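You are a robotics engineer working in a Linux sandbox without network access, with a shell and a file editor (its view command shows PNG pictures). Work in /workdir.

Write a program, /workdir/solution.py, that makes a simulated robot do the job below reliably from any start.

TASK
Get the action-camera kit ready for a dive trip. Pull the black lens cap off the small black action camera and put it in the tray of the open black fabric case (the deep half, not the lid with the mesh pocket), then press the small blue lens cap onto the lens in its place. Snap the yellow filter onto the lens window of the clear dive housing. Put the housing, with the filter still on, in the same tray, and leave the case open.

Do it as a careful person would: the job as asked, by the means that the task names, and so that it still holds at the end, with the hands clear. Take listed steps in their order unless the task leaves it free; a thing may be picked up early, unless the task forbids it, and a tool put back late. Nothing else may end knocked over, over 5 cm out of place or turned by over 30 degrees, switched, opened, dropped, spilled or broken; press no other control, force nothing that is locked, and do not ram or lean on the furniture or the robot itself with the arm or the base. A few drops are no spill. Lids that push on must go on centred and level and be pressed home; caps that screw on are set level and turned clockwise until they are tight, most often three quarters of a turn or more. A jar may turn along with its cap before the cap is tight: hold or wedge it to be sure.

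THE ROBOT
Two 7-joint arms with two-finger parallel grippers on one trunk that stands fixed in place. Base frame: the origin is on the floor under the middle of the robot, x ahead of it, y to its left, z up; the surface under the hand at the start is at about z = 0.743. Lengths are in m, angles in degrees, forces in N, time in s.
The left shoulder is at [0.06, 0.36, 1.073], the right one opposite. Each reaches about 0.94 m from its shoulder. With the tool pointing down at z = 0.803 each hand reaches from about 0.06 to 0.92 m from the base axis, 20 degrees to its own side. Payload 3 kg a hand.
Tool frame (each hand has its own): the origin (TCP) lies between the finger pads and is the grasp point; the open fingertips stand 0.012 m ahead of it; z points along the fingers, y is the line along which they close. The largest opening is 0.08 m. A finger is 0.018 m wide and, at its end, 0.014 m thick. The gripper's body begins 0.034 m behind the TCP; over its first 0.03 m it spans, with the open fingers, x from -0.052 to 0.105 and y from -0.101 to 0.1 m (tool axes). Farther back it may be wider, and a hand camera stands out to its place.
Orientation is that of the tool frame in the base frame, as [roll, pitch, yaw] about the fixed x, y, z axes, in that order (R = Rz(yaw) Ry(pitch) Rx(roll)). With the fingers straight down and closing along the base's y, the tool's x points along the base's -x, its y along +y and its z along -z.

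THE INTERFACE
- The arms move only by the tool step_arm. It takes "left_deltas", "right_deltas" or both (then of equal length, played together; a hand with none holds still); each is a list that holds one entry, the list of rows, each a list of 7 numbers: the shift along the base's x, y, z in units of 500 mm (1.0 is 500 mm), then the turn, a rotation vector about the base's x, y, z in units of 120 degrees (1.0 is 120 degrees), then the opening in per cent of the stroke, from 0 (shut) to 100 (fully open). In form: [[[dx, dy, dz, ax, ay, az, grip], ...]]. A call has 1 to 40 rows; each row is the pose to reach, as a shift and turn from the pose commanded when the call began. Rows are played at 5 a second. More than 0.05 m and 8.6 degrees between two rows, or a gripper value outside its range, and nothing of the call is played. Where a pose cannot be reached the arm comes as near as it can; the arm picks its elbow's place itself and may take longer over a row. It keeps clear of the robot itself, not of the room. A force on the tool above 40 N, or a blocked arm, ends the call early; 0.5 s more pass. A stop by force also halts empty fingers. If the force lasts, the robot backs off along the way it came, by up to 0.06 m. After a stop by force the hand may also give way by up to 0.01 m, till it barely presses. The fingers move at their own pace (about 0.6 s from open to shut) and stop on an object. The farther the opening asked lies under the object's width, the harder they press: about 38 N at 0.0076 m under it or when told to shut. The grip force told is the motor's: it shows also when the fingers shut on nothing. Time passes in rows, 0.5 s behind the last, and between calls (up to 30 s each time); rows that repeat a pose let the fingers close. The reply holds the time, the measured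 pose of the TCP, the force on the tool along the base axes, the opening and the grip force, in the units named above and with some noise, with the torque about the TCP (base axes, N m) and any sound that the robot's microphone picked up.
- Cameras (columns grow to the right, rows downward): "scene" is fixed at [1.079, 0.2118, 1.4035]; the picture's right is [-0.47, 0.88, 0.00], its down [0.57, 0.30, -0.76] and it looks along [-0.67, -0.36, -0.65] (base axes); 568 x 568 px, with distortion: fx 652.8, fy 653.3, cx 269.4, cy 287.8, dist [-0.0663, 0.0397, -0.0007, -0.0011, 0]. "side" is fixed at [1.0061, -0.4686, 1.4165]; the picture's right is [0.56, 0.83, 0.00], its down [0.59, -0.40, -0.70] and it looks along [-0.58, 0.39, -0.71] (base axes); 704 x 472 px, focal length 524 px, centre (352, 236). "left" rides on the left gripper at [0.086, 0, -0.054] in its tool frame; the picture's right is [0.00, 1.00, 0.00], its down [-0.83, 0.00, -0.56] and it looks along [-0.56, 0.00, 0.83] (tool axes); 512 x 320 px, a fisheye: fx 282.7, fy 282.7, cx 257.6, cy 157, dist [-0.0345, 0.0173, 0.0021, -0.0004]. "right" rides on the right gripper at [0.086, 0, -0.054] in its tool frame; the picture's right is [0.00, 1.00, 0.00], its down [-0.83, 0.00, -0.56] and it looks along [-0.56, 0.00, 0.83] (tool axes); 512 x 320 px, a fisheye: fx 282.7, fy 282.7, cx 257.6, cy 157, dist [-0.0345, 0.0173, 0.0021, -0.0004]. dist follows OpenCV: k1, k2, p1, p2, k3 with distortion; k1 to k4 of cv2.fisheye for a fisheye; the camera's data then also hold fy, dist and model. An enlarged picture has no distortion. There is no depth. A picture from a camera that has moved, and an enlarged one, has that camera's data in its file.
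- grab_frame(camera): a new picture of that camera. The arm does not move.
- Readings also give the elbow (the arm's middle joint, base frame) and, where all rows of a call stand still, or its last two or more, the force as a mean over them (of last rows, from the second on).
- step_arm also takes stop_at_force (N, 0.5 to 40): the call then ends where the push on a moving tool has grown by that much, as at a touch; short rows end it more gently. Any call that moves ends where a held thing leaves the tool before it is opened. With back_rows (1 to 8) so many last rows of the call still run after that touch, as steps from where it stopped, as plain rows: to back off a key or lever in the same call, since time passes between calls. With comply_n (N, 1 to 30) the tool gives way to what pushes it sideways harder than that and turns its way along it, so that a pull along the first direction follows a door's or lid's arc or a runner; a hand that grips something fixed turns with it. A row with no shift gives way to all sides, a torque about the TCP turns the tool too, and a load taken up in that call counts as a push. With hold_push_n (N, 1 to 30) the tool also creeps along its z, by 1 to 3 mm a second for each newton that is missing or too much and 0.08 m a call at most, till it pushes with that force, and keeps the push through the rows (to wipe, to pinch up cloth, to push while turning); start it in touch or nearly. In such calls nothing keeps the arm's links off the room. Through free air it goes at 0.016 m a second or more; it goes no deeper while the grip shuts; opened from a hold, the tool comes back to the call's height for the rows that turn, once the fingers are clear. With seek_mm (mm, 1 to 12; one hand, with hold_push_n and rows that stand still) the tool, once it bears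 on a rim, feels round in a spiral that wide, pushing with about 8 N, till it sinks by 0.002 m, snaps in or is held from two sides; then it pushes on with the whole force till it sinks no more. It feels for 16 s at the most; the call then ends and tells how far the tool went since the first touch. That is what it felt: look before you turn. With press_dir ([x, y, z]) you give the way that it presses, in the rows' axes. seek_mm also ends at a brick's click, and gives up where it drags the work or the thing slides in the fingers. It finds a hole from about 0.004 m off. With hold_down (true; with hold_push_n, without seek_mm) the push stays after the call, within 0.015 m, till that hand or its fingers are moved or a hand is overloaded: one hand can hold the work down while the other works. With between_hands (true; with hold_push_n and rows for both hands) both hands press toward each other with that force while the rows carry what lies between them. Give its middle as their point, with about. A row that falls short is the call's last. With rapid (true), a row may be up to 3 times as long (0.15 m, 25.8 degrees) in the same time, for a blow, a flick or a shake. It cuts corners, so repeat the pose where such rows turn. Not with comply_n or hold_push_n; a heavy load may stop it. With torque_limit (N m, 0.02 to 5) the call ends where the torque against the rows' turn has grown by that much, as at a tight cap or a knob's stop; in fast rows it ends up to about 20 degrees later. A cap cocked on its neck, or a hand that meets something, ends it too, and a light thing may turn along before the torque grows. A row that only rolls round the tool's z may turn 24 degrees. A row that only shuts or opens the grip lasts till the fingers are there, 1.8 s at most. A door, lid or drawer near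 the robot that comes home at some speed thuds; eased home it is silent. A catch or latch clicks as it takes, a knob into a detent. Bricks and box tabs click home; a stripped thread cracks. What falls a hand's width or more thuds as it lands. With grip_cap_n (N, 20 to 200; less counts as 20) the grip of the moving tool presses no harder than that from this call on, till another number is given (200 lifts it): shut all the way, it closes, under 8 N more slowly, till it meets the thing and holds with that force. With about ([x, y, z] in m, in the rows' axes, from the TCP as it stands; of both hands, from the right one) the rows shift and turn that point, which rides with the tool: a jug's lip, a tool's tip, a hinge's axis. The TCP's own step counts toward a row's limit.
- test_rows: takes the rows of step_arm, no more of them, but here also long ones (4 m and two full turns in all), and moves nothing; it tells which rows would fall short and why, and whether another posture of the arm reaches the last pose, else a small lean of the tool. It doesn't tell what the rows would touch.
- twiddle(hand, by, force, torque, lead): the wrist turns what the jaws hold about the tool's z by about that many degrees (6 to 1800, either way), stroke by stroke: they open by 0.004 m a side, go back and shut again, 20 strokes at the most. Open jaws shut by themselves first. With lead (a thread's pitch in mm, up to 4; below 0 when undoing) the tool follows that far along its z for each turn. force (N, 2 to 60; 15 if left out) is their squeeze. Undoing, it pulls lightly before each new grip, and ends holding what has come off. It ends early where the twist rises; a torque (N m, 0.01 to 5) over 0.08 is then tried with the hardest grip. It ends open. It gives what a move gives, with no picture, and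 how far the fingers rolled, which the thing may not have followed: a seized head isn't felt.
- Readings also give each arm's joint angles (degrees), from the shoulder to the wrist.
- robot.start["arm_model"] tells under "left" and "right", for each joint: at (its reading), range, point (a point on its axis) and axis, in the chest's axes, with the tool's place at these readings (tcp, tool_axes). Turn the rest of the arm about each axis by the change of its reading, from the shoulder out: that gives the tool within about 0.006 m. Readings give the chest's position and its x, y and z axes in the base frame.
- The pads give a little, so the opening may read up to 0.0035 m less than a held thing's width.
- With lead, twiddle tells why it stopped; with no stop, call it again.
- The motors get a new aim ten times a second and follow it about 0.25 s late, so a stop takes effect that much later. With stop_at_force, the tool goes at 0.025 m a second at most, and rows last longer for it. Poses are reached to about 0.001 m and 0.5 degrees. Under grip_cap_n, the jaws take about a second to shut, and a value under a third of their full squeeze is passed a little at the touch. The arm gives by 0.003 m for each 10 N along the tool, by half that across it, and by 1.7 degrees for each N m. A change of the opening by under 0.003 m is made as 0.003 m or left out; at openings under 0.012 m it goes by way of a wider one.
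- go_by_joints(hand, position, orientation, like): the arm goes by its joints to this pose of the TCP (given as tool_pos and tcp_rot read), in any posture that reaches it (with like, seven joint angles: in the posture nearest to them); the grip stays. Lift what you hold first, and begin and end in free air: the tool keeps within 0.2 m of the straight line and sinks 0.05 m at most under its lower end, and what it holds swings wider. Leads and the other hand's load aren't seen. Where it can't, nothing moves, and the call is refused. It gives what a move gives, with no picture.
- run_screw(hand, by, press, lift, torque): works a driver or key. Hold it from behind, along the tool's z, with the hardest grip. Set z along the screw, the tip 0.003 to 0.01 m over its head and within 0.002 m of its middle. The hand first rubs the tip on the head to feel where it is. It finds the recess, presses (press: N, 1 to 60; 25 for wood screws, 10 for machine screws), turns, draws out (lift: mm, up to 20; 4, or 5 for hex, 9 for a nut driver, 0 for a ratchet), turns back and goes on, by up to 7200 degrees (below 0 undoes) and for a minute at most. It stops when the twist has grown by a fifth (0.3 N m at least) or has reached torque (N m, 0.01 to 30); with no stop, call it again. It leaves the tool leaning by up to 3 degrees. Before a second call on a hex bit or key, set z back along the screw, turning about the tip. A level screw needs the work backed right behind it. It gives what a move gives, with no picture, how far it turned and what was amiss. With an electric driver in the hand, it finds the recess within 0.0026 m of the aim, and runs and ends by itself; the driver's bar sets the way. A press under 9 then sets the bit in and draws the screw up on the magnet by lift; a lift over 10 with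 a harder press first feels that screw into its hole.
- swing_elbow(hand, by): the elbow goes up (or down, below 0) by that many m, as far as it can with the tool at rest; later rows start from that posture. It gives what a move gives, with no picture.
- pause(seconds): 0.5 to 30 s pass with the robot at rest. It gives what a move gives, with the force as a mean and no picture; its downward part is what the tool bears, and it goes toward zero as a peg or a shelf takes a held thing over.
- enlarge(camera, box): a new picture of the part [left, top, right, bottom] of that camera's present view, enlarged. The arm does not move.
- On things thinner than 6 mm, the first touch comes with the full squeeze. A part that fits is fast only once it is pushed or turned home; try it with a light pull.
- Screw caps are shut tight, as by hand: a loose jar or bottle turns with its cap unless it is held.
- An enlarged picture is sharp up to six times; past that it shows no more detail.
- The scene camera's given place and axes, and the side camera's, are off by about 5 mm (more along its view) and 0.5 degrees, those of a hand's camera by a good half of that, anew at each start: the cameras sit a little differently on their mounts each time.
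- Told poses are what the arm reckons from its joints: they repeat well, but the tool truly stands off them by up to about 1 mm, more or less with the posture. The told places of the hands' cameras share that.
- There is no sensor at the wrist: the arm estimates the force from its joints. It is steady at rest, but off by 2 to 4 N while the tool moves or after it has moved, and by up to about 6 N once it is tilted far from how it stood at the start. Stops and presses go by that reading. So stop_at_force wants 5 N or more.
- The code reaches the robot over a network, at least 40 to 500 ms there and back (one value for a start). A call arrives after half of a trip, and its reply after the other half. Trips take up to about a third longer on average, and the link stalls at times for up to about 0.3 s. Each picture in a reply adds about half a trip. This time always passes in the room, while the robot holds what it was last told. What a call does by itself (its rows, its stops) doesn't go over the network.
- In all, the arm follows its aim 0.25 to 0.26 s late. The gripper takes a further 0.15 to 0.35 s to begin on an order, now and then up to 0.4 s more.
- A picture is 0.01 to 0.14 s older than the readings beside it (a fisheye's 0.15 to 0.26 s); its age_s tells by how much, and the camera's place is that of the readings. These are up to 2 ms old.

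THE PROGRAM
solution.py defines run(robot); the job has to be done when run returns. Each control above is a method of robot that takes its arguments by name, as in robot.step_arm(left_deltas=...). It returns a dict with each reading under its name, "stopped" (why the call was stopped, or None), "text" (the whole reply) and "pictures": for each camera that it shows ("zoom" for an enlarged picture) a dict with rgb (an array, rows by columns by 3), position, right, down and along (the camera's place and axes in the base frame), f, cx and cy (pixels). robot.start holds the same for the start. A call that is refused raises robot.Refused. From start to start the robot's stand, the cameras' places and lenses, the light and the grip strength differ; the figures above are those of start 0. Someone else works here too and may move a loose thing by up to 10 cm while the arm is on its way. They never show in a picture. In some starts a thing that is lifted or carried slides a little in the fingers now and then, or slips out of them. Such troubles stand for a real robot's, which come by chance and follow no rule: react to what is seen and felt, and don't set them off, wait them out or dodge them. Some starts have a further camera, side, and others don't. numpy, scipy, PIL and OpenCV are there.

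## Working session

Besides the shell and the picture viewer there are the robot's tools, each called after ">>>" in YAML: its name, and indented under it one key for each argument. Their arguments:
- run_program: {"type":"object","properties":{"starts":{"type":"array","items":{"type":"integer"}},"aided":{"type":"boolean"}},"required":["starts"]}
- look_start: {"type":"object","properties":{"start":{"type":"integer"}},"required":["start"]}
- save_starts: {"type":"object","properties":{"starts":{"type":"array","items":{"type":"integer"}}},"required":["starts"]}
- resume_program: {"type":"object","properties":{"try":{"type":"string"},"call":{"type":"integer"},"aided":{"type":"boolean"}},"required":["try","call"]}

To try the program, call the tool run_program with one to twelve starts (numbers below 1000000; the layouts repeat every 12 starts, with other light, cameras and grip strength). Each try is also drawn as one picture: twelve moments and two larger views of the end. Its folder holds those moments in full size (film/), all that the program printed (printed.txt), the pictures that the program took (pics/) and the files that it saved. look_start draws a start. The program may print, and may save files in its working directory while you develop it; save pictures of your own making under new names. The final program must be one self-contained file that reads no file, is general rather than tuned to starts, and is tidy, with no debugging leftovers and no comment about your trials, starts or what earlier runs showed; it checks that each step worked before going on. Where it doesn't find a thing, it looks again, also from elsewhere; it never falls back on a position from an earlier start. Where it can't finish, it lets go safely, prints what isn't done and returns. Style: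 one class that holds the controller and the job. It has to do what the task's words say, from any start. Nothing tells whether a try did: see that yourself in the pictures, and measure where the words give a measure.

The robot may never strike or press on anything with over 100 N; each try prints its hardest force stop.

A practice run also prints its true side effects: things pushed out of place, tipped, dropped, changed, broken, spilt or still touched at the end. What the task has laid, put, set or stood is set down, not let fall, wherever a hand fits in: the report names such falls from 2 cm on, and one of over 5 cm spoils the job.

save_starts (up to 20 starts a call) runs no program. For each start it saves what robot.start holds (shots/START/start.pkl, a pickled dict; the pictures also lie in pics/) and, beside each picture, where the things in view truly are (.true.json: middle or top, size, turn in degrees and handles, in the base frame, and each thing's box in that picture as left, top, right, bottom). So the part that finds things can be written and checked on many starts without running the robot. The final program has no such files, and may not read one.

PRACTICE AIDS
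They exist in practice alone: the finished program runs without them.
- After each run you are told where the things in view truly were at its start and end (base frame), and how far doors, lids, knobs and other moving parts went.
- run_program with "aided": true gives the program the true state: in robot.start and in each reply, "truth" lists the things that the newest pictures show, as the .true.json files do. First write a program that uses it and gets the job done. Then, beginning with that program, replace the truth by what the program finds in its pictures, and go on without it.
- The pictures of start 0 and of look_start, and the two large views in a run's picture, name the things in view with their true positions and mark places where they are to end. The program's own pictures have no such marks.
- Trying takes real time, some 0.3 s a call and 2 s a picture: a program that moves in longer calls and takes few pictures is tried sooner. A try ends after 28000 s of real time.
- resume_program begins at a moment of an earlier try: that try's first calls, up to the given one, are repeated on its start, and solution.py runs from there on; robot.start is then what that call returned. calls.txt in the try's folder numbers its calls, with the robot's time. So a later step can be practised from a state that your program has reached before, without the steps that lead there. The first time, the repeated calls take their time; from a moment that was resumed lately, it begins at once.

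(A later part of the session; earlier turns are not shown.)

```bash
cd /workdir && cat dev/job.py
```

```text
class DiveKit:
    """The controller of the two arms, and the job."""

    def __init__(self, robot):
        self.robot = robot
        self.readings = robot.start
        self.heard = ''
        self.opening = {hand: self.width(hand) for hand in HANDS}
        self.told_mount = {hand: inverse(self.tool(hand)) @ camera_pose(robot.start['pictures'][hand])
                           for hand in HANDS}
        self.mount = dict(self.told_mount)
        self.table = 743.0
        self.at = {}
        self.held = None
        self.pressed = set()

    # ------------------------------------------------------------ moving

    def tool(self, hand):
        pose = shift(*np.asarray(self.readings[f'{hand}_tool_pos']) / MM)
        pose[:3, :3] = Rotation.from_euler('xyz', self.readings[f'{hand}_tcp_rot'], degrees=True).as_matrix()
        return pose

    def width(self, hand):
        return self.readings[f'{hand}_grip_width'] / MM

    def force(self, hand):
        return np.asarray(self.readings[f'{hand}_force'], float)

    def listen(self, reply):
        """Note the sounds that a reply tells of."""
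        self.heard += ' '.join(line for line in reply['text'].splitlines() if 'heard' in line)
        return reply

    def play(self, hand, steps, **options):
        """Play shifts and turns (mm, degrees) from the present aim; tell whether they were stopped."""
        grip = float(np.clip(self.opening[hand] / 0.8, 0, 100))
        rows = [(np.asarray(step) / [500, 500, 500, 120, 120, 120]).tolist() + [grip] for step in steps]
        self.readings = self.listen(self.robot.step_arm(**{f'{hand}_deltas': [rows]}, **options))
        stopped, held = self.readings['stopped'] or '', self.held
        if held and ('left the tool' in stopped or self.width(held.hand) < held.width - 20):
            pose, self.held = self.carried(), None
            self.at[held.name] = shift(*pose[:2, 3], self.table + held.hang) @ turn('z', heading(pose))
            raise RuntimeError(f'the {held.name} slipped out of the fingers')
        return bool(stopped)

    def jaws(self, hand, opening):
        self.opening[hand] = opening
        self.play(hand, np.zeros((3, 6)))

    def nudge(self, hand, offset, pace=10.0, **options):
        """Shift a hand by so many mm, at pace mm a row; tell whether it was stopped."""
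        count = int(np.clip(np.ceil(np.linalg.norm(offset) / pace), 1, 38))
        shares = np.minimum(np.arange(1, count + 3) / count, 1)
        return self.play(hand, shares[:, None] * np.r_[offset, 0, 0, 0], **options)

    def follow(self, hand, path, **options):
        """Move a hand through some poses, a row to each; tell whether it was stopped."""
        start = self.tool(hand)
        steps = [np.r_[(pose - start)[:3, 3], untwist(pose @ inverse(start))[3:]] for pose in path + path[-1:]]
        return self.play(hand, steps, **options)

    def glide(self, hand, goal, pace=None, **options):
        """Move a hand straight to a pose, its heading never passing 180 degrees; tell whether it was stopped."""
        start = self.tool(hand)
        offset, spin = (goal - start)[:3, 3], heading(goal) - heading(start)
        rest = untwist(inverse(turn('z', spin) @ start) @ goal) * [0, 0, 0, 1, 1, 1]
        rows = max(np.linalg.norm(offset) / (pace or (25 if self.held else 45)), (abs(spin) + np.linalg.norm(rest)) / 7.5)
        path = []
        for share in np.linspace(0, 1, int(rows) + 2)[1:40]:
            path.append(turn('z', share * spin) @ start @ twist(share * rest))
            path[-1][:3, 3] = start[:3, 3] + share * offset
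        return self.follow(hand, path, **options)

    def move(self, hand, goal, pace=None):
        """Move a hand through free air to a pose."""
        for _ in range(5):
            if np.abs(untwist(inverse(goal) @ self.tool(hand))).max() < 2.5:
                return
            if self.glide(hand, goal, pace):
                raise RuntimeError(f'the {hand} hand was stopped on its way')
        raise RuntimeError(f'the {hand} hand does not get to where it is needed')

    def settle(self, hand, goal):
        """Move a hand gently to a pose, and correct it till it is there to half a mm or as near as it gets."""
        idle = self.force(hand)
        stopped = self.glide(hand, goal, 5, stop_at_force=10)
        for attempt in range(8):
            if stopped or np.linalg.norm(self.force(hand) - idle) > 10:
                raise RuntimeError(f"something is in the {hand} hand's way")
            tool = self.tool(hand)
            offset, turned = (goal - tool)[:3, 3], untwist(goal @ inverse(tool))[3:]
            turned *= np.abs(turned) > 0.45
            if np.linalg.norm(offset * [1, 1, 0.5]) < 0.5 + attempt / 20 and not turned.any():
                return
            stopped = self.play(hand, [np.clip(np.r_[0.8 * offset, turned], -3, 3)] * 2)
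        if np.linalg.norm((goal - self.tool(hand))[:3, 3]) > 2:
            raise RuntimeError(f'the {hand} hand does not get to where it is needed')

    def travel(self, hand, goal):
        """Go to a pose by a way that keeps the fingers and what they hold above the things."""
        floor = self.table + (CARRY_HEIGHT + self.held.hang + self.held.pose[2, 3] if self.held else 90)
        if gap(self.tool(hand), goal) > 5 or abs(heading(self.tool(hand)) - heading(goal)) > 5:
            for pose in (self.tool(hand), goal):
                self.move(hand, shift(z=max(floor - pose[2, 3], 0)) @ pose)
        self.move(hand, goal)

    def park(self, hand):
        self.travel(hand, shift(400, 500 * SIDE[hand], self.table + 230) @ DOWN)

    def make_way(self, hand):
        self.park(HANDS[1 - HANDS.index(hand)])

    # ------------------------------------------------------------ seeing

    def enlarge(self, hand, box):
        return self.listen(self.robot.enlarge(camera=hand, box=[int(edge) for edge in box]))['pictures']['zoom']

    def calibrate(self, hand):
        """Find how a hand's camera sits on its mount from the look of the fingers, shut and open."""
        self.jaws(hand, 0)
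        pictures = [self.enlarge(hand, (166, 200, 346, 320))]
        self.jaws(hand, 80)
        pictures += [self.enlarge(hand, (45, 205, 165, 320)), self.enlarge(hand, (347, 205, 467, 320))]
        told = self.told_mount[hand]
        views = [make_view(picture, told) for picture in pictures]
        fingers = model(finger_edges(79.9).parts + finger_edges(-2.06).parts)
        tries = [fit(fingers, views, shift(*told[:3, :3] @ offset), (9, 9, 9, 0.01, 0.01, 0.01), (6, 4, 3, 2, 1))
                 for offset in np.vstack([np.zeros(3), np.diag([4, 4, 9]), -np.diag([4, 4, 9])])]
        pose = max(tries, key=lambda pose: agreement(fingers, views, pose))
        pose = fit(fingers, views, pose, (3, 3, 3, 1, 1, 1), (1, 0.5, 0.3, 0.3))
        if agreement(fingers, views, pose) < 0.6:
            return False
        self.mount[hand] = inverse(pose) @ told
        return True

    def photograph(self, hand, point, radius):
        """A view from a hand's camera of what lies within radius mm of a point, less the fingers."""
        lens = self.robot.start['pictures'][hand]
        size = np.array(lens['rgb'].shape[1::-1])
        ray = apply(inverse(self.tool(hand) @ self.mount[hand]), point)
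        aside = np.hypot(*ray[:2]) + 1e-9
        half = np.clip(lens['f'] * np.arctan(radius / np.linalg.norm(ray)), 45, size.min() / 2)
        middle = np.array([lens['cx'], lens['cy']]) + lens['f'] * np.arctan2(aside, ray[2]) * ray[:2] / aside
        middle = np.clip(middle, half, size - half)
        picture = self.enlarge(hand, np.r_[middle - half, middle + half])
        tool = camera_pose(picture) @ inverse(self.told_mount[hand])
        view = make_view(picture, tool @ self.mount[hand])
        view.tool = tool
        for piece in finger_bodies(self.width(hand)):
            blot(view.clear, view, apply(tool, piece))
        return view

    def look(self, hand, point, radius, distance, swing=0.0):
        """Photograph a point from about that distance, the camera swung round it toward the hand's own side."""
        goal = shift(*point) @ turn('z', -swing * SIDE[hand]) @ shift(85 - 0.5 * distance, 0, 0.87 * distance - 55) @ DOWN
        inward = np.array([60, 360 * SIDE[hand], goal[2, 3]]) - goal[:3, 3]
        while overreach(hand, goal) > 0:
            goal = shift(*inward / 200) @ goal
        self.make_way(hand)
        self.travel(hand, goal)
        return self.photograph(hand, point, radius)

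    def overview(self, spot, swing=0.0):
        """A wide view of the table round a spot."""
        return self.look(nearer_hand(spot), (*spot, self.table), 150, 310, swing)

    def survey(self):
        """Calibrate the hands' cameras, look over the table and note where everything is."""
        for hand in HANDS:
            for x, y in ((560, 300), (620, 220), (520, 380)):
                self.travel(hand, shift(x, y * SIDE[hand], self.table + 200) @ DOWN)
                if self.calibrate(hand):
                    break
        views = [self.overview(spot) for spot in SURVEY_SPOTS]
        heights = []
        for name in ('filter', 'housing', 'camera', 'case', 'blue cap'):
            pose = detect(THINGS[name], views, self.table, 9 if heights else 28)
            if pose is not None:
                self.at[name] = pose
                heights.append(pose[2, 3] - THINGS[name].rest[2, 3])
                self.table = float(np.median(heights))
        return bool(heights)

    def measure(self, name, guess, swing):
        """Measure a thing's pose near a guess from two sides; give the two views, or None if they don't show it."""
        thing, hand = THINGS[name], nearer_hand(guess[:, 3])
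        wide = self.look(hand, guess[:3, 3], thing.radius + 32, 140 + thing.radius, swing + 40)
        pose = detect(thing, [wide], guess[2, 3] - thing.rest[2, 3], 9)
        if pose is None:
            return None
        views = [wide, self.look(hand, pose[:3, 3], max(thing.radius + 8, 45), 110 + thing.radius, swing)]
        pose = fit(thing, views, pose, (3, 3, 3, 1, 1, 3), (3, 2.5, 2, 2))
        for view in views:
            alone = fit(thing, [view], pose, (2, 2, 1, 1, 1, 1), (1.5, 1, 0.7, 0.5))
            if agreement(thing, [view], alone) < thing.sure or gap(alone, pose) > 2.5:
                return None
        self.at[name] = pose
        return views

    def sightings(self, name):
        """Rough poses of a thing: where it was last known, then whatever a search of the table turns up."""
        last = np.mean(SURVEY_SPOTS, axis=0)
        if name in self.at:
            last = self.at[name][:2, 3]
            yield self.at[name]
        spots = sorted([last, *SEARCH_SPOTS], key=lambda spot: np.linalg.norm(spot - last))
        for spot, swing in product(spots, (0, 70)):
            pose = detect(THINGS[name], [self.overview(spot, swing)], self.table, 10)
            if pose is not None:
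                yield pose

    def locate(self, name):
        """Find a thing and measure its pose; give the two views that show it."""
        for guess in self.sightings(name):
            for swing in (0, 100, -50):
                views = self.measure(name, guess, swing)
                if views:
                    return views
        raise RuntimeError(f'the {name} is not to be seen')

    def confirm(self, name, view):
        """Correct a thing's pose from a view in which it may be half hidden; tell whether it is still there."""
        pose = fit(THINGS[name], [view], self.at[name], (3, 3, 0.7, 0.2, 0.2, 3))
        if agreement(THINGS[name], [view], pose) < 0.7 * THINGS[name].sure:
            return False
        self.at[name] = pose
        return True

    def confirm_held(self, view):
        """Correct the held thing's pose in the hand from a view, and mask it there; tell whether it was seen."""
        held, thing = self.held, THINGS[self.held.name]
        if held.name == 'blue cap':
            across = np.abs(held.pose[1, :2]) > 0.7
            thing = blue_cap(np.where(across, self.width(held.hand) / 2 + 0.4, thing.box[1, :2]))
        pose = fit(thing, [view], view.tool @ held.pose, (3, 3, 3, 4, 4, 2), (5, 4, 3, 2, 1.2, 0.7, 0.5))
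        seen = agreement(thing, [view], pose) > thing.sure
        if seen:
            held.pose = inverse(view.tool) @ pose
        blot(view.clear, view, apply(view.tool @ held.pose, hull(held.name)), 4)
        return seen

    def is_seated(self, name, views):
        """Tell whether views of a part show its base squarely under it, and if so note the base's pose."""
        base, seat = FITS[name].base, FITS[name].seat
        for view in views:
            blot(view.clear, view, apply(self.at[name], hull(name)), 4)
        for view, spin in product(views[::-1], (0, 180)):
            part = fit(THINGS[name], [view], self.at[name], (2, 2, 0.5, 2, 2, 1)) @ turn('z', spin)
            under = part @ inverse(seat)
            pose = fit(THINGS[base], [view], under, (3, 3, 1, 0.2, 0.2, 2))
            tilt = lean(inverse(turn('z', heading(under)) @ THINGS[base].rest) @ under)
            height = part[2, 3] - self.table - (THINGS[base].rest @ seat)[2, 3]
            if agreement(THINGS[base], [view], pose) > 0.4 and gap(pose @ seat, part) < 2 and tilt < 3.5 and abs(height) < 4.5:
                self.at[base] = pose
                return True
        return False

    def is_in_tray(self, name):
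        """Tell whether a thing, as last seen, lies down in the tray."""
        points = np.vstack([corners(box) for box in THINGS[name].solids])
        local = apply(inverse(self.at['case']) @ self.at[name], points)
        return bool(((local > TRAY[0]) & (local < TRAY[1])).all())

    # ------------------------------------------------------------ handling

    def carried(self):
        return self.tool(self.held.hand) @ self.held.pose

    def clearance(self, tool, opening, ignored):
        """The room (mm) between a hand at that pose and the things that aren't ignored."""
        points = apply(tool, hand_points(opening))
        return min([room(points, pose, THINGS[name].solids) for name, pose in self.at.items() if name not in ignored],
                   default=np.inf)

    def plan(self, name, goals, base=None):
        """Choose the hand, the grasp and the one of the goals that are best for carrying a thing."""
        options = []
        for hand, goal, spin, tilt in product(HANDS, goals, (0, 90, 180, 270), range(0, 25, 4)):
            grasp = pinch(spin, tilt, 1.0)
            width = 2 * THINGS[name].box[1, 0 if spin % 180 else 1]
            ends = [self.at[name] @ grasp, goal @ grasp]
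            if all(reaches(hand, end) for end in ends):
                tight = sum(max(4 - self.clearance(end, width + spare, (name, base)), 0)
                            for end, spare in zip(ends, (10, 4)))
                cost = (tilt + 10 * tight + 0.1 * sum(abs(heading(end)) for end in ends) + 0.1 * (spin % 180)
                        + 0.02 * max(overreach(hand, end) for end in ends))
                options.append(SimpleNamespace(name=name, hand=hand, grasp=grasp, pose=inverse(grasp), width=width,
                                               origin=self.at[name], goal=goal, hang=0.0, cost=cost))
        if not options:
            raise RuntimeError(f'no arm reaches far enough to carry the {name}')
        return min(options, key=lambda option: option.cost)

    def take(self, plan):
        """Grip a thing as planned, after a last look at it."""
        name, hand = plan.name, plan.hand
        self.make_way(hand)
        self.opening[hand] = plan.width + 10
        self.travel(hand, shift(z=45) @ self.at[name] @ plan.grasp)
        seen = self.confirm(name, self.photograph(hand, self.at[name][:3, 3], 40))
        self.settle(hand, self.at[name] @ plan.grasp)
        if not (self.confirm(name, self.photograph(hand, self.at[name][:3, 3], 40)) or seen):
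            raise RuntimeError(f'the {name} is no longer where it was')
        plan.pose = inverse(self.tool(hand)) @ self.at[name]
        plan.pose[1, 3] = 0
        self.jaws(hand, 0 if name == 'filter' else plan.width - SOFT_SQUEEZE)
        if self.width(hand) < plan.width - 12:
            raise RuntimeError(f'the fingers missed the {name}')
        self.held = plan

    def release(self):
        """Open the hand just enough to free what it holds, and draw it back."""
        self.at[self.held.name] = self.carried()
        held, self.held = self.held, None
        self.jaws(held.hand, held.width + 4)
        self.nudge(held.hand, (0, 0, 30))

    def set_down(self, goal):
        """Carry the held thing to a pose, lower it till it rests, and let go."""
        held, hand = self.held, self.held.hand
        above = shift(z=max(self.table + CARRY_HEIGHT + held.hang - goal[2, 3], 10)) @ goal
        self.travel(hand, above @ inverse(held.pose))
        if held.name in FITS:
            self.confirm_held(self.photograph(hand, self.carried()[:3, 3], 40))
        self.settle(hand, above @ inverse(held.pose))
        if not self.glide(hand, shift(z=3) @ goal @ inverse(held.pose), 4, stop_at_force=7):
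            self.nudge(hand, (0, 0, -14), 1, stop_at_force=5)
        if self.carried()[2, 3] > goal[2, 3] + 9:
            raise RuntimeError(f'something lies where the {held.name} is to go')
        self.nudge(hand, (0, 0, 1))
        self.release()

    def free_spot(self):
        """A pose on the bare table, among the things and in reach of both arms, for the held thing."""
        held, here = self.held, self.carried()
        others = {name: pose for name, pose in self.at.items() if name != held.name}
        known = cv2.convexHull(np.float32([pose[:2, 3] for pose in self.at.values()]))
        places = []
        for x, y in product(range(-200, 201, 10), range(-300, 301, 10)):
            place = shift(here[0, 3] + x, here[1, 3] + y, self.table)
            outside = max(-cv2.pointPolygonTest(known, place[:2, 3].tolist(), True), 0)
            crowded = max(50 - min(room([place[:3, 3]], pose, [THINGS[name].box]) for name, pose in others.items()), 0)
            far = max(0, *(overreach(hand, place @ DOWN) for hand in HANDS))
            places.append((outside + 2 * crowded + far + 0.1 * np.hypot(x, y), place))
        options = []
        for (cost, place), spin in product(sorted(places, key=lambda item: item[0])[:80], range(-120, 121, 30)):
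            spot = place @ turn('z', heading(here) + spin)
            tool = spot @ inverse(held.pose)
            tight = max(8 - self.clearance(tool, held.width + 4, (held.name,)), 0)
            options.append((cost + 10 * tight + 0.02 * abs(spin) + 1000 * (not reaches(held.hand, tool)), spot))
        return min(options, key=lambda option: option[0])[1]

    def hook_on(self, seat):
        """Hook a corner of the held part over its seat, draw it snug and roll it level; tell whether it sank on."""
        held, joint = self.held, FITS[self.held.name]
        outward = np.sign(joint.corner) / np.sqrt(2)

        def tool(out, height, tilt):
            rolled = twist(np.r_[joint.corner + out * outward + (0, 0, height), tilt * np.cross((0, 0, 1), outward)])
            return seat @ rolled @ shift(*-joint.corner) @ inverse(held.pose)

        depth = joint.rim - 1.7
        self.settle(held.hand, tool(2.4, depth + 4, 9))
        self.glide(held.hand, tool(2.4, depth, 9), 1.5)
        path = [tool(out, depth, 9) for out in (1.4, 0.4, -0.6)]
        path += [tool(-0.6 - 3 * share, depth - share, 9 - 9 * share) for share in np.linspace(0, 1, 9)[1:]]
        self.follow(held.hand, path + [tool(-3.6, 1, 0)])
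        self.at[joint.base] = shift(*(self.carried() - seat)[:2, 3]) @ self.at[joint.base]
        return (inverse(seat) @ self.carried())[2, 3] < joint.rim - 1.4

    def put_on(self, name):
        """Carry a part to its base, line the two up by eye and leave the part lying in its seat."""
        base, seat = FITS[name].base, FITS[name].seat
        plan = self.plan(name, [self.at[base] @ seat @ turn('z', spin) for spin in (0, 180)], base)
        self.take(plan)
        plan.pose = plan.pose @ inverse(plan.goal) @ self.at[base] @ seat
        for ahead, rise, tilt in ((14, 32, 0), (25, 26, 8), (10, 36, -8)):
            tool = self.at[base] @ seat @ shift(z=rise) @ inverse(plan.pose)
            self.travel(plan.hand, tool @ shift(x=-ahead) @ turn('y', tilt))
            view = self.photograph(plan.hand, apply(self.at[base] @ seat, (0, 0, 12)), 52)
            if self.confirm_held(view) and self.confirm(base, view):
                self.settle(plan.hand, self.at[base] @ seat @ shift(z=10) @ inverse(plan.pose))
                self.confirm_held(self.photograph(plan.hand, self.carried()[:3, 3], 40))
                if self.hook_on(self.at[base] @ seat):
                    return self.release()
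                self.nudge(plan.hand, (0, 0, 16), 3)
        raise RuntimeError(f'the {name} does not go onto the {base}')

    def press(self, name):
        """Press a part with the fingertips, ever harder, till it snaps home or is home already."""
        plan = self.plan(name, [self.at[name]], FITS[name].base)
        hand, height = plan.hand, THINGS[name].box[1, 2]
        self.make_way(hand)
        self.opening[hand] = plan.width - 22
        self.travel(hand, self.at[name] @ shift(z=height + 30) @ plan.grasp)
        if not self.confirm(name, self.photograph(hand, self.at[name][:3, 3], 40)):
            raise RuntimeError(f'the {name} is no longer where it was')
        self.settle(hand, self.at[name] @ shift(z=height + 1) @ plan.grasp)
        self.heard, idle, up = '', self.force(hand), self.at[name][:3, 2]
        for _ in range(14):
            stopped = self.nudge(hand, -2 * up, 1)
            if stopped or 'snap' in self.heard or (self.force(hand) - idle) @ up > 27:
                self.pressed.add(name)
                break
        self.nudge(hand, 45 * up)

    def pull_cap(self):
        """Pull the black cap off with the left hand while a finger of the right holds the camera down."""
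        lens = FITS['blue cap'].seat
        hold = lens @ shift(-2, -31) @ turn('z', 90) @ turn('y', -38) @ DOWN @ shift(-7, 47, -11)
        grasp = shift(y=2) @ pinch(-90, 18, 0)
        axes = self.at['camera'][:3, :3]
        self.make_way('right')
        self.opening = {'left': 45, 'right': 80}
        self.travel('right', self.at['camera'] @ shift(z=25) @ hold)
        try:
            self.settle('right', self.at['camera'] @ shift(z=4) @ hold)
            self.travel('left', self.at['camera'] @ lens @ shift(0, 60, 50) @ grasp)
            self.move('left', self.at['camera'] @ lens @ shift(0, 8, 20) @ grasp)
            before = self.at['camera']
            if not self.confirm('camera', self.photograph('left', before[:3, 3], 45)) or gap(before, self.at['camera']) > 4:
                raise RuntimeError('the camera is no longer where it was')
            cap = self.at['camera'] @ lens
            self.settle('left', cap @ shift(z=3) @ grasp)
            self.nudge('left', axes @ (0, 0, -6), 2)
            self.jaws('left', 0)
            self.nudge('right', (0, 0, -15), 4)
            self.heard, idle = '', self.force('left')
            for step in (5, 3, 3, 3, 3, 3):
                self.nudge('left', axes @ (0, 0, step), 2)
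                risen = (inverse(cap) @ self.tool('left') @ inverse(grasp))[2, 3]
                if 'pop' in self.heard or (risen > 6 and (idle - self.force('left'))[2] < 9):
                    if self.width('left') > 14:
                        self.held = SimpleNamespace(name='black cap', hand='left', pose=inverse(grasp), width=32.6,
                                                    origin=None, hang=0.0)
                    break
            if not self.held:
                raise RuntimeError('the black cap does not come off')
        finally:
            if not self.held:
                self.jaws('left', 45)
            self.nudge('right', (0, 0, 15), 15)
            self.nudge('right', axes @ (0, -40, 30), 15)
            self.nudge('left', axes @ (0, 0, 8))
            self.nudge('left', axes @ (0, 25, 8))
        self.park('right')

    def let_go(self):
        """Put back whatever is held, or failing that lower it till it rests, and open the hand."""
        try:
            if self.held:
                self.set_down(self.free_spot() if self.held.origin is None else self.held.origin)
        except RuntimeError:
            if self.held:
                self.nudge(self.held.hand, (0, 0, -100), 3, stop_at_force=7)
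                self.release()

    # ------------------------------------------------------------ the job

    # Each step looks first. It tells whether it found its work done; if not, it does the next piece of it.

    def uncap(self):
        views = self.locate('camera')
        if agreement(LENS_GLASS, views, self.at['camera'], 0.9) > 0.7:
            return True
        self.pull_cap()
        self.set_down(self.free_spot())
        return False

    def stow_cap(self):
        self.locate('case')
        self.locate('black cap')
        cap = apply(self.at['black cap'], hull('black cap'))
        if self.is_in_tray('black cap') and room(cap, self.at['case'] @ HOUSING_IN_TRAY, THINGS['housing'].solids) > -2:
            return True
        plan = self.plan('black cap', [self.at['case'] @ CAP_IN_TRAY @ turn('z', spin) for spin in (0, 90, 180, 270)])
        self.take(plan)
        self.set_down(plan.goal)
        return False

    def mate(self, name):
        base, seat = FITS[name].base, FITS[name].seat
        if self.is_seated(name, self.locate(name)):
            if name in self.pressed:
                return True
            self.press(name)
        else:
            self.pressed.discard(name)
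            if base not in self.at or gap(self.at[name], self.at[base] @ seat) > 20:
                self.locate(base)
            self.put_on(name)
        return False

    def stow_housing(self):
        self.locate('case')
        if not self.mate('filter'):
            return False
        if self.is_in_tray('housing'):
            return True
        plan = self.plan('filter', [self.at['case'] @ HOUSING_IN_TRAY @ inverse(self.at['housing']) @ self.at['filter']],
                         'housing')
        plan.hang = (THINGS['housing'].rest @ FITS['filter'].seat)[2, 3]
        self.take(plan)
        self.set_down(plan.goal)
        return False

    def complete(self, step):
        """Repeat a step till it finds its work done; give None, or what kept it from that."""
        trouble = 'it does not stay as it is put'
        for _ in range(ATTEMPTS):
            try:
                try:
                    if step():
                        return None
                finally:
                    self.let_go()
            except (RuntimeError, self.robot.Refused) as error:
                trouble = str(error)
        return trouble

    def run(self):
        steps = {'find the kit': self.survey,
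                 'pull the black cap off the camera': self.uncap,
                 'put the black cap in the tray': self.stow_cap,
                 'press the blue cap onto the lens': lambda: self.mate('blue cap'),
                 'snap the filter onto the housing': lambda: self.mate('filter'),
                 'put the housing in the tray': self.stow_housing}
        for index, step in enumerate(steps.values()):
            trouble = self.complete(step)
            if trouble:
                print(f'Not done: {"; ".join(list(steps)[index:])} ({trouble}).')
                break
        for hand in HANDS:
            try:
                self.park(hand)
            except (RuntimeError, self.robot.Refused) as error:
                print(f'Not done: draw the {hand} hand clear ({error}).')


def run(robot):
    DiveKit(robot).run()
```

```bash
cd /workdir && cat dev/debug.py dev/build.sh dev/lg.sh dev/sm.sh dev/vw.py dev/mk.py
```

```text
# ---- debug wrapper
import pickle, traceback, time
np.set_printoptions(suppress=True, precision=2, linewidth=200)
_depth = [0]; _n = [0]; _calls = [0]; _quiet = [0]
def log(*a):
    with open('log.txt', 'a') as f: print('  ' * _depth[0] + ' '.join(str(x) for x in a), file=f)
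def _p(T):
    if T is None: return 'None'
    return '(%.2f %.2f %.2f | h%.2f t%.2f,%.2f)' % (*T[:3, 3], heading(T), *np.degrees(np.arcsin(T[2, :2].clip(-1, 1))))
def _s(x):
    if isinstance(x, np.ndarray) and x.shape == (4, 4): return _p(x)
    if isinstance(x, SimpleNamespace): return 'ns(' + ','.join(f'{k}={_s(v)}' for k, v in vars(x).items() if k in ('name', 'hand', 'grasp', 'goal', 'cost', 'id')) + ')'
    if isinstance(x, (list, tuple)): return '[' + ','.join(_s(v) for v in x[:6]) + ']'
    if callable(x): return getattr(x, '__name__', 'fn')
    return str(x)[:70]
def _name(m):
    return next((k for k, v in list(THINGS.items()) + list(globals().items()) if v is m), 'model')
def _wrap(name):
    fn = getattr(DiveKit, name)
    def w(self, *a, **k):
        log('>', name, *[_s(x) for x in a]); _depth[0] += 1
        try: r = fn(self, *a, **k)
        except Exception as e:
            log('!!', type(e).__name__, e); raise
        finally: _depth[0] -= 1
        if r is not None: log('<', name, _s(r))
        if name == 'survey': log('table', self.table, {k: _p(v) for k, v in self.at.items()})
        if name == 'calibrate': log('mount', untwist(inverse(CAMERA_MOUNT) @ self.mount[a[0]]))
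        return r
    w.__name__ = name
    setattr(DiveKit, name, w)
for _k, _v in list(vars(DiveKit).items()):
    if callable(_v) and _k not in ('__init__', 'tool', 'width', 'force', 'play', 'jaws', 'nudge', 'glide', 'move', 'travel', 'park', 'make_way', 'enlarge', 'photograph', 'look', 'overview', 'clearance', 'run', 'listen', 'follow', 'carried', 'sightings', 'complete', 'let_go', 'confirm', 'confirm_held'): _wrap(_k)
_play = DiveKit.play
def play(self, hand, steps, **o):
    r = _play(self, hand, steps, **o); _calls[0] += 1; R = self.readings
    extra = [l for l in R['text'].split('\n') if l.strip() and not l.startswith(('t:', 'left_', 'right_', 'chest', 'left joints', 'right joints'))]
    log(f'#{_calls[0]} t{R["t"]:.0f}', hand[0], np.asarray(steps[-1]).round(1), *(o.keys()), '->', _p(self.tool(hand)), 'F', R[hand + '_force'], 'w%.1f/%.0f' % (self.width(hand), self.opening[hand]), 'g', R[hand + '_finger_force'], R['stopped'] or '', *[e[:160] for e in extra if 'mean' not in e])
    return r
DiveKit.play = play
_enl = DiveKit.enlarge
def enl(self, *a):
    _calls[0] += 1; return _enl(self, *a)
DiveKit.enlarge = enl
_photo = DiveKit.photograph
def photo(self, hand, *a, **k):
    v = _photo(self, hand, *a, **k); v.id = _n[0]; _n[0] += 1
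    pickle.dump(dict(png=cv2.imencode('.png', _raw[0]['rgb'])[1], f=v.f, cx=v.centre[0], cy=v.centre[1], pose=v.pose, tool=v.tool, width=self.width(hand), at=dict(self.at), table=self.table, hand=hand, held=self.held), open(f'v{v.id:03d}.pkl', 'wb'))
    log(f'#{_calls[0]} view', v.id, hand)
    return v
DiveKit.photograph = photo
_raw = [None]; _mv = make_view
def make_view(picture, pose):
    _raw[0] = picture; return _mv(picture, pose)
_fit, _detect = fit, detect
def fit(m, views, guess, *a, **k):
    p = _fit(m, views, guess, *a, **k)
    if not _quiet[0] and hasattr(views[0], 'id'): log('fit', _name(m), [v.id for v in views], _p(p), 'd', untwist(inverse(guess) @ p), 'agree', [round(agreement(m, [v], p), 2) for v in views])
    return p
def detect(m, views, *a, **k):
    _quiet[0] += 1; t = time.process_time(); p = _detect(m, views, *a, **k); _quiet[0] -= 1
    log('detect', _name(m), [v.id for v in views], _p(p), '' if p is None else [round(agreement(m, [v], p), 2) for v in views], '%.1fs' % (time.process_time() - t))
    return p
_agreement = agreement
def agreement(m, *a, **k):
    r = _agreement(m, *a, **k)
    if m is LENS_GLASS: log('glass %.2f' % r)
    return r
def run(robot):
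    try: DiveKit(robot).run()
    except Exception:
        log(traceback.format_exc()); print(traceback.format_exc()[-400:])
cd /workdir; if [ "$1" = final ]; then cat dev/lib.py dev/job.py > solution.py; else cat dev/lib.py dev/job.py dev/debug.py $1 > solution.py; fi; python3 -c "import solution"
# usage: lg.sh run_dir_prefix from_pattern [lines]
sed -n "/$2/,\$p" /workdir/runs/$1*/log.txt | head -${3:-400} | sed -E 's/^ +//; s/ +/ /g; s/-?0\. /0 /g; s/-?0\.\]/0]/g; s/([0-9]\.[0-9])0/\1/g; s/stopped in row ([0-9]+) \([a-z ]*\): the force on the tool changed.*/STOP\1/; s/stop_at_force/G/; s/, / /g' | cut -c1-${4:-170}
# usage: sm.sh run_prefix : key events of each start
for d in /workdir/runs/$1*; do echo "== $(basename $d)"; grep -E "heard|!!|passed its|left the|blocked|detect.*None|^> |^glass|^ *glass|is_seated False" $d/log.txt | sed -E 's/^ +//; s/ +/ /g; s/\[[^]]*\] -> //; s/\([^)]*\)//g; s/ t[0-9]+ / /; s/F \[[^,]*, [^,]*, ([^]]*)\]/F\1/; s/ w[0-9.]+\/[0-9]+ g [0-9.]+//; s/heard: //; s/RuntimeError //; s/^> //; s/< is_seated False/unseated/; s/ +[0-9.]+s$//' | uniq | cut -c1-${2:-110} | tr '\n' ';' | sed -E 's/ +/ /g'; echo; done
import sys,pickle,glob; sys.path.insert(0,'/workdir/dev')
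from lib import *
from mont import mont
np.set_printoptions(suppress=True,precision=2,linewidth=170)
def load(run,i):
    d=pickle.load(open(glob.glob(f'/workdir/runs/{run}/v{int(i):03d}.pkl')[0],'rb'))
    d['rgb']=cv2.imdecode(d['png'],1); v=make_view(d,d['pose']); v.tool=d['tool']; v.d=d; v.id=int(i)
    for piece in finger_bodies(d['width']): blot(v.clear,v,apply(v.tool,piece))
    return v
def pic(v,gamma=.6): return (255*(v.d['rgb'][...,::-1]/255.)**gamma).astype(np.uint8).copy()
def draw(v,m,pose,im=None,reach=.6):
    im=pic(v) if im is None else im
    for e in all_edges(m,[v],pose,reach):
        for u,f in zip(project(v,apply(pose,e.points)),e.found): cv2.circle(im,tuple((u*8).round().astype(int)),7,(0,255,0) if f else (0,0,255),-1,cv2.LINE_AA,3)
    return im
if __name__=='__main__':
    # vw.py cols size run id id ... [run id ...]
    ims=[]
    for a in sys.argv[3:]:
        if '_' in a: run=a; continue
        im=pic(load(run,a)); cv2.putText(im,run+' '+a,(5,20),0,.6,(0,255,255),2); ims.append(im)
    mont(ims,int(sys.argv[1]),'/workdir/dev/out/a.png',1,int(sys.argv[2]))
# mk.py run view body.py : builds solution.py with a resume() that restores the state at that view
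import sys,re,pickle,glob,os,numpy as np
sys.path.insert(0,'/workdir/dev')
from types import SimpleNamespace
run,view,body=sys.argv[1:4]
d=pickle.load(open(f'/workdir/runs/{run}/v{int(view):03d}.pkl','rb'))
m=[[float(x) for x in l.split('[')[1].split(']')[0].split()] for l in open(f'/workdir/runs/{run}/log.txt') if l.strip().startswith('mount')]
A=lambda T:f'np.array({np.round(T,6).tolist()})'
held='None' if d['held'] is None else 'SimpleNamespace('+','.join(f'{k}={A(v) if isinstance(v,np.ndarray) else repr(v)}' for k,v in vars(d['held']).items())+')'
open('/workdir/dev/out/x.py','w').write(f'''
def resume(robot):
    robot.start["pictures"]={{h:robot.grab_frame(camera=h)["pictures"][h] for h in HANDS}}
    s=DiveKit(robot)
    s.mount={{'left':CAMERA_MOUNT@twist({m[0]}),'right':CAMERA_MOUNT@twist({m[-1]})}}
    s.at={{{','.join(f'{k!r}:{A(v)}' for k,v in d['at'].items())}}}
    s.table={d['table']}; s.held={held}
    return s
'''+open(body).read())
os.system('sh /workdir/dev/build.sh dev/out/x.py')
```

```bash
cd /workdir && ls runs | tail -8; sh dev/lg.sh 019_start5 "> put_on" 75 200
```

```text
015_start2
015_start4
015_start5
016_start2
017_start2
018_start2
019_start3
019_start5
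> put_on blue cap
> plan blue cap [(668.11 -78.93 776.88 | h2.11 t4.14,-0.06),(668.11 -78.93 776.88 | h-177.89 t-4.14,0.06)] camera
< plan ns(name=blue cap,hand=right,grasp=(-0.0 0.0 13.0 | h-0.0 t-0.0,0.0),goal=(668.11 -78.93 776.88 | h2.11 t4.14,-0.06),cost=-2.01512044407071)
> take ns(name=blue cap,hand=right,grasp=(-0.0 0.0 13.0 | h-0.0 t-0.0,0.0),goal=(668.11 -78.93 776.88 | h2.11 t4.14,-0.06),cost=-2.01512044407071)
#114 t242 r [-134.7 88.9 -8.6 0.2 0 4.9] -> (553.2 -3.7 839.6 | h5.1 t-0.1,0.4) F [-0.4 0.2 -0.7] w45.5/45 g 0.2 
#115 t244 r [ 1.1 -0.3 -31.3 -0.3 0 -0.3] -> (555.3 -4.8 807.9 | h4.6 t-0.1,-0.1) F [-1.6 1.5 0.7] w45.5/45 g 0.0 
#116 view 25 right
fit blue cap [25] (554.45 -4.07 750.18 | h4.72 t0.08,0.1) d [ 0.12 -0.09 -0.17 0 0 -0.04] agree [1.0]
> settle right (554.44 -4.09 763.18 | h4.72 t-0.08,0.1)
#117 t247 r [ -0.9 0.7 -44.7 0.2 0 0.1] G -> (554.1 -4.0 763.0 | h4.6 t0.0,0.3) F [0.0 0.7 0.7] w45.5/45 g 0.1 
#118 view 26 right
fit blue cap [26] (554.24 -4.04 749.94 | h4.73 t0.13,0.09) d [-0.21 0.05 -0.24 0 -0.06 0.01] agree [1.0]
#119 t250 r [0 0 0 0 0 0] -> (554.1 -4.0 763.4 | h4.6 t0.0,0.3) F [-0.1 0.9 1.2] w30.0/30 g 2.3 
#120 t251 r [ 0 0 44.5 0 0 0 ] -> (553.8 -3.7 808.0 | h4.6 t0.0,0.3) F [-0.4 0.5 -1.5] w30.0/30 g 2.1 
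#121 t253 r [124.9 -74.9 14.8 0.1 -4. -2.6] -> (678.7 -79.0 822.7 | h1.9 t-3.9,0.0) F [-0.7 0.7 0.2] w30.0/30 g 2.5 
#122 view 27 right
fit model [27] (680.78 -78.8 808.85 | h2.17 t5.07,0.06) d [ 1.02 0.04 -0.83 0.28 -1.04 0.06] agree [0.98]
fit camera [27] (674.47 -93.89 777.43 | h2.02 t4.17,-0.07) d [-0.57 0.07 0.12 -0.01 -0.03 -0.1 ] agree [0.81]
> settle right (664.94 -78.95 800.72 | h1.81 t-3.0,-0.13)
#123 t257 r [-13.8 0 -22. -0.2 0.9 -0.1] G -> (665.1 -78.5 800.8 | h1.9 t-3.1,0.0) F [-0.2 0.4 0.7] w34.5/30 g 29.8 
#124 view 28 right
fit model [28] (666.69 -78.57 787.41 | h2.18 t3.71,0.07) d [-0.33 -0.07 0.64 0.03 0.53 0.04] agree [1.0]
> hook_on (667.55 -78.87 776.95 | h2.02 t4.17,-0.07)
> settle right (661.79 -75.68 799.56 | h0.95 t-9.91,-6.43)
#125 t258 r [-3.3 2.8 -1.2 -6.2 -7. -0.6] G -> (661.9 -75.2 799.3 | h1.18 t-9.9,-6.4) F [-0.3 -1.0 1.3] w34.5/30 g 35.1 
#126 t260 r [-0.1 -0.4 0.2 0 0 0 ] -> (662.3 -76.3 799.7 | h1.2 t-9.9,-6.3) F [-0.3 -0.6 1.4] w34.5/30 g 34.7 
#127 t261 r [-0.4 0.5 -0.1 0 0 0 ] -> (661.3 -76.0 799.5 | h1.2 t-9.9,-6.3) F [-0.5 -0.3 1.0] w34.5/30 g 34.7 
#128 t263 r [ 0.8 0.3 -3.9 -0.1 0 -0.2] -> (661.9 -75.4 795.7 | h0.74 t-9.9,-6.6) F [-0.2 -0.5 0.6] w34.5/30 g 35.1 
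#129 t266 r [ 6.6 -5.9 -4.4 6.3 6.6 0.7] -> (669.0 -81.3 791.7 | h1.69 t-3.3,-0.1) F [-0.8 0.9 2.6] w34.5/30 g 35.2 
< hook_on True
> release
#130 t268 r [0 0 0 0 0 0] -> (668.8 -81.0 790.8 | h1.69 t-3.3,-0.1) F [-0.1 0.9 0.8] w39.5/39 g 0.1 
#131 t270 r [ 0 0 30 0 0 0] -> (668.9 -80.7 821.5 | h1.69 t-3.3,-0.1) F [-0.7 0.1 -1.3] w39.5/39 g 0.0 
< mate False
> mate blue cap
> locate blue cap
> measure blue cap (670.58 -81.31 778.52 | h1.93 t3.94,-0.02) 0
#132 t271 r [ 0 0 17.4 0 0 0 ] -> (669.3 -81.2 838.6 | h1.69 t-3.3,-0.1) F [0.0 0.2 -1.7] w39.5/39 g 0.0 
#133 t273 r [ 4.8 2.9 24.7 -1.1 3.2 38.3] -> (673.4 -77.7 863.5 | h40.4 t-0.4,-0.1) F [0.0 -0.2 -0.2] w39.5/39 g 0.0 
#134 view 29 right
detect blue cap [29] (670.01 -81.8 779.72 | h2.0 t0.19,0.09) [1.0] 0.2s
#135 t276 r [ 16.3 -4.1 -24.6 0 0.4 -40.4] -> (690.0 -82.0 838.8 | h-0.2 t0.1,0.1) F [-0.6 0.4 -0.1] w39.5/39 g 0.0 
#136 view 30 right
fit blue cap [29 30] (670.14 -81.54 779.33 | h1.83 t0.5,0.16) d [ 0.14 0.25 -0.38 0.08 -0.31 -0.18] agree [0.98 1.0]
fit blue cap [29] (670.07 -81.77 779.67 | h1.84 t1.17,0.48) d [-0.08 -0.23 0.34 0.31 -0.68 0.01] agree [1.0]
fit blue cap [30] (670.07 -81.46 779.38 | h1.76 t1.26,0.16) d [-0.07 0.08 0.04 -0.01 -0.76 -0.07] agree [1.0]
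< measure [ns(id=29),ns(id=30)]
< locate [ns(id=29),ns(id=30)]
> is_seated blue cap [ns(id=29),ns(id=30)]
fit blue cap [30] (670.14 -81.54 779.33 | h1.83 t0.5,0.16) d [0 0 0 0 0 0] agree [0.0]
fit camera [30] (676.38 -95.55 780.2 | h1.34 t0.55,0.14) d [-0.61 1.05 0.85 -0.02 -0.05 -0.49] agree [0.71]
fit blue cap [30] (670.14 -81.54 779.33 | h1.83 t0.5,0.16) d [0 0 0 0 0 0] agree [0.0]
fit camera [30] (662.01 -66.53 779.27 | h-178.39 t-0.5,-0.17) d [ 1.25 0 -0.04 0 0 -0.22] agree [0.01]
fit blue cap [29] (670.14 -81.54 779.33 | h1.83 t0.5,0.16) d [0 0 0 0 0 0] agree [0.0]
fit camera [29] (676.79 -96.65 780.12 | h1.77 t0.56,0.16) d [-0.23 -0.07 0.78 0 -0.06 -0.06] agree [0.89]
fit blue cap [29] (670.14 -81.54 779.33 | h1.83 t0.5,0.16) d [0 0 0 0 0 0] agree [0.0]
fit camera [29] (662.14 -66.13 779.3 | h-178.39 t-0.5,-0.17) d [ 1.1 -0.41 -0.02 0 0 -0.22] agree [0.03]
< is_seated False
> put_on blue cap
> plan blue cap [(670.58 -81.31 776.95 | h2.02 t4.17,-0.07),(670.58 -81.31 776.95 | h-177.98 t-4.17,0.07)] camera
< plan ns(name=blue cap,hand=right,grasp=(-0.0 0.0 13.0 | h-0.0 t-0.0,0.0),goal=(670.58 -81.31 776.95 | h2.02 t4.17,-0.07),cost=-2.0668545894551)
> take ns(name=blue cap,hand=right,grasp=(-0.0 0.0 13.0 | h-0.0 t-0.0,0.0),goal=(670.58 -81.31 776.95 | h2.02 t4.17,-0.07),cost=-2.0668545894551)
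#137 t278 r [-20 0.4 0.1 0.1 -0.6 2. ] -> (669.8 -81.7 838.4 | h1.8 t-0.3,0.2) F [-0.3 0.5 1.3] w45.5/45 g 0.2 
#138 view 31 right
fit blue cap [31] (670.05 -81.71 779.55 | h1.94 t0.54,0.16) d [-0.09 -0.17 0.22 0 -0.04 0.11] agree [0.8]
> settle right (669.93 -81.75 792.55 | h1.94 t-0.54,0.16)
#139 t282 r [ 0.1 -0.1 -45.9 0 -0.2 0.1] G -> (669.8 -82.2 793.3 | h1.8 t-0.3,0.2) F [-1.7 0.0 0.1] w45.5/45 g 0.1 
#140 t283 r [ 0.1 0.4 -0.6 0 0 0 ] -> (670.0 -82.3 792.1 | h1.8 t-0.3,0.2) F [-1.2 -0.1 0.6] w45.5/45 g 0.0 
#141 t284 r [-0.1 0.4 0.4 0 0 0 ] -> (669.9 -81.1 791.9 | h1.8 t-0.3,0.2) F [-0.9 0.3 0.6] w45.5/45 g 0.0 
#142 t286 r [ 0 -0.5 0.5 0 0 0 ] -> (670.0 -81.3 793.0 | h1.8 t-0.3,0.2) F [-0.8 0.3 0.0] w45.5/45 g 0.0 
#143 view 32 right
fit blue cap [32] (669.42 -81.69 779.56 | h3.33 t0.57,0.14) d [-0.63 0.05 0.02 -0.01 -0.03 1.39] agree [0.48]
#144 t288 r [0 0 0 0 0 0] -> (669.9 -81.5 793.0 | h1.8 t-0.8,0.2) F [-0.9 0.7 1.0] w34.5/30 g 42.0 
#145 t289 r [ 0 0 15.3 0 0 0 ] -> (669.9 -81.4 808.6 | h1.8 t-0.8,0.2) F [0.5 0.1 -0.5] w34.5/30 g 42.2 
#146 t291 r [11.4 0.5 14.6 -0.1 -3.1 0.1] -> (681.2 -81.3 822.9 | h1.78 t-3.8,-0.3) F [-0.7 0.6 0.7] w34.5/30 g 42.0 
```

```bash
cd /workdir && ls runs/019_start5 | head -20; ls runs/019_start5 | wc -l; grep -n "is_seated blue" runs/019_start5/log.txt runs/019_start3/log.txt | sed 's/  */ /g' | cut -c1-100; for r in 015_start2 016_start2 017_start2 018_start2; do echo $r; ls runs/$r | grep -c pkl; done; cat dev/x3.py
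```

```text
calls.txt
film
film.png
log.txt
pics
printed.txt
solution.py
v000.pkl
v001.pkl
v002.pkl
v003.pkl
v004.pkl
v005.pkl
v006.pkl
v007.pkl
v008.pkl
v009.pkl
v010.pkl
v011.pkl
v012.pkl
78
runs/019_start5/log.txt:206: > is_seated blue cap [ns(id=21),ns(id=22)]
runs/019_start5/log.txt:277: > is_seated blue cap [ns(id=29),ns(id=30)]
runs/019_start5/log.txt:337: > is_seated blue cap [ns(id=35),ns(id=36)]
runs/019_start5/log.txt:398: > is_seated blue cap [ns(id=41),ns(id=42)]
runs/019_start5/log.txt:462: > is_seated blue cap [ns(id=47),ns(id=48)]
runs/019_start5/log.txt:522: > is_seated blue cap [ns(id=53),ns(id=54)]
runs/019_start5/log.txt:582: > is_seated blue cap [ns(id=59),ns(id=60)]
runs/019_start5/log.txt:645: > is_seated blue cap [ns(id=65),ns(id=66)]
runs/019_start3/log.txt:204: > is_seated blue cap [ns(id=21),ns(id=22)]
runs/019_start3/log.txt:281: > is_seated blue cap [ns(id=29),ns(id=30)]
runs/019_start3/log.txt:340: > is_seated blue cap [ns(id=35),ns(id=36)]
runs/019_start3/log.txt:400: > is_seated blue cap [ns(id=41),ns(id=42)]
runs/019_start3/log.txt:461: > is_seated blue cap [ns(id=47),ns(id=48)]
runs/019_start3/log.txt:519: > is_seated blue cap [ns(id=53),ns(id=54)]
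015_start2
43
016_start2
1
017_start2
12
018_start2
11
def run(robot):
    s=resume(robot); s.opening={'left':37,'right':30}
    s.held.pose=inverse(pinch(0,0,0))@twist([-0.01,0,-1.34,0.09,-0.87,0.09])
    def measure():
        seat=s.at['camera']@SEATS['camera']
        s.nudge('right',(0,0,10))
        s.move('right',seat@shift(14,0,34)@inverse(s.held.pose))
        v=s.photograph('right',apply(seat,(0,0,10)),50)
        s.held.pose=inverse(v.tool)@fit(THINGS['blue cap'],[v],v.tool@s.held.pose,(3,1,2,1,5,1))
        blot(v.clear,v,apply(v.tool@s.held.pose,block((0,0),(16.5,18),8,0,7)),4)
        s.at['camera']=fit(THINGS['camera'],[v],s.at['camera'],(3,3,.7,.2,.2,3))
        seat=s.at['camera']@SEATS['camera']@shift(.55,-.15)
        log('TAP inhand',untwist(pinch(0,0,0)@s.held.pose),'cam',_p(s.at['camera']))
        return seat
    s.nudge('right',(0,0,4))
    corner=np.array([-11.7,13.2,0]); u=corner/np.linalg.norm(corner)
    for err in ((0,0,0),(1,1,0),(-1,1,0),(1,-1,1.5),(-1,-1,-1.5)):
        seat=measure()@shift(*err[:2])@turn('z',err[2])
        def at(out,height,tilt):
            return seat@shift(*(corner+out*u))@shift(z=height)@twist(np.r_[0,0,0,tilt*np.cross([0,0,1],u)])@shift(*-corner)@inverse(s.held.pose)
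        rel=lambda: '(%.1f %.1f z%.1f t%.1f,%.1f F%.0f)'%(*untwist(inverse(seat)@s.tool('right')@s.held.pose)[:5],s.force('right')[2])
        s.move('right',at(2.2,12,9)); s.settle('right',at(2.2,7,9),.5)
        s.glide('right',at(2.2,3.2,9),1.5); out=[rel()]
        T=s.tool('right')
        path=[at(2.2-k,3.2,9) for k in (1,2,3)]+[at(-.8-3*k,3.2-1*k,9*(1-k)) for k in np.linspace(0,1,9)[1:]]+[at(-3.8,1,0)]*2
        s.play('right',[np.r_[p[:3,3]-T[:3,3],untwist(p@inverse(T))[3:]] for p in path]); out+=[rel()]
        s.photograph('right',apply(seat,(0,0,10)),50)
        log('TAP',err,*out)
        s.at['camera']=shift(*(s.tool('right')@s.held.pose-seat)[:2,3])@s.at['camera']
        s.nudge('right',(0,0,9),2)
    measure()
```

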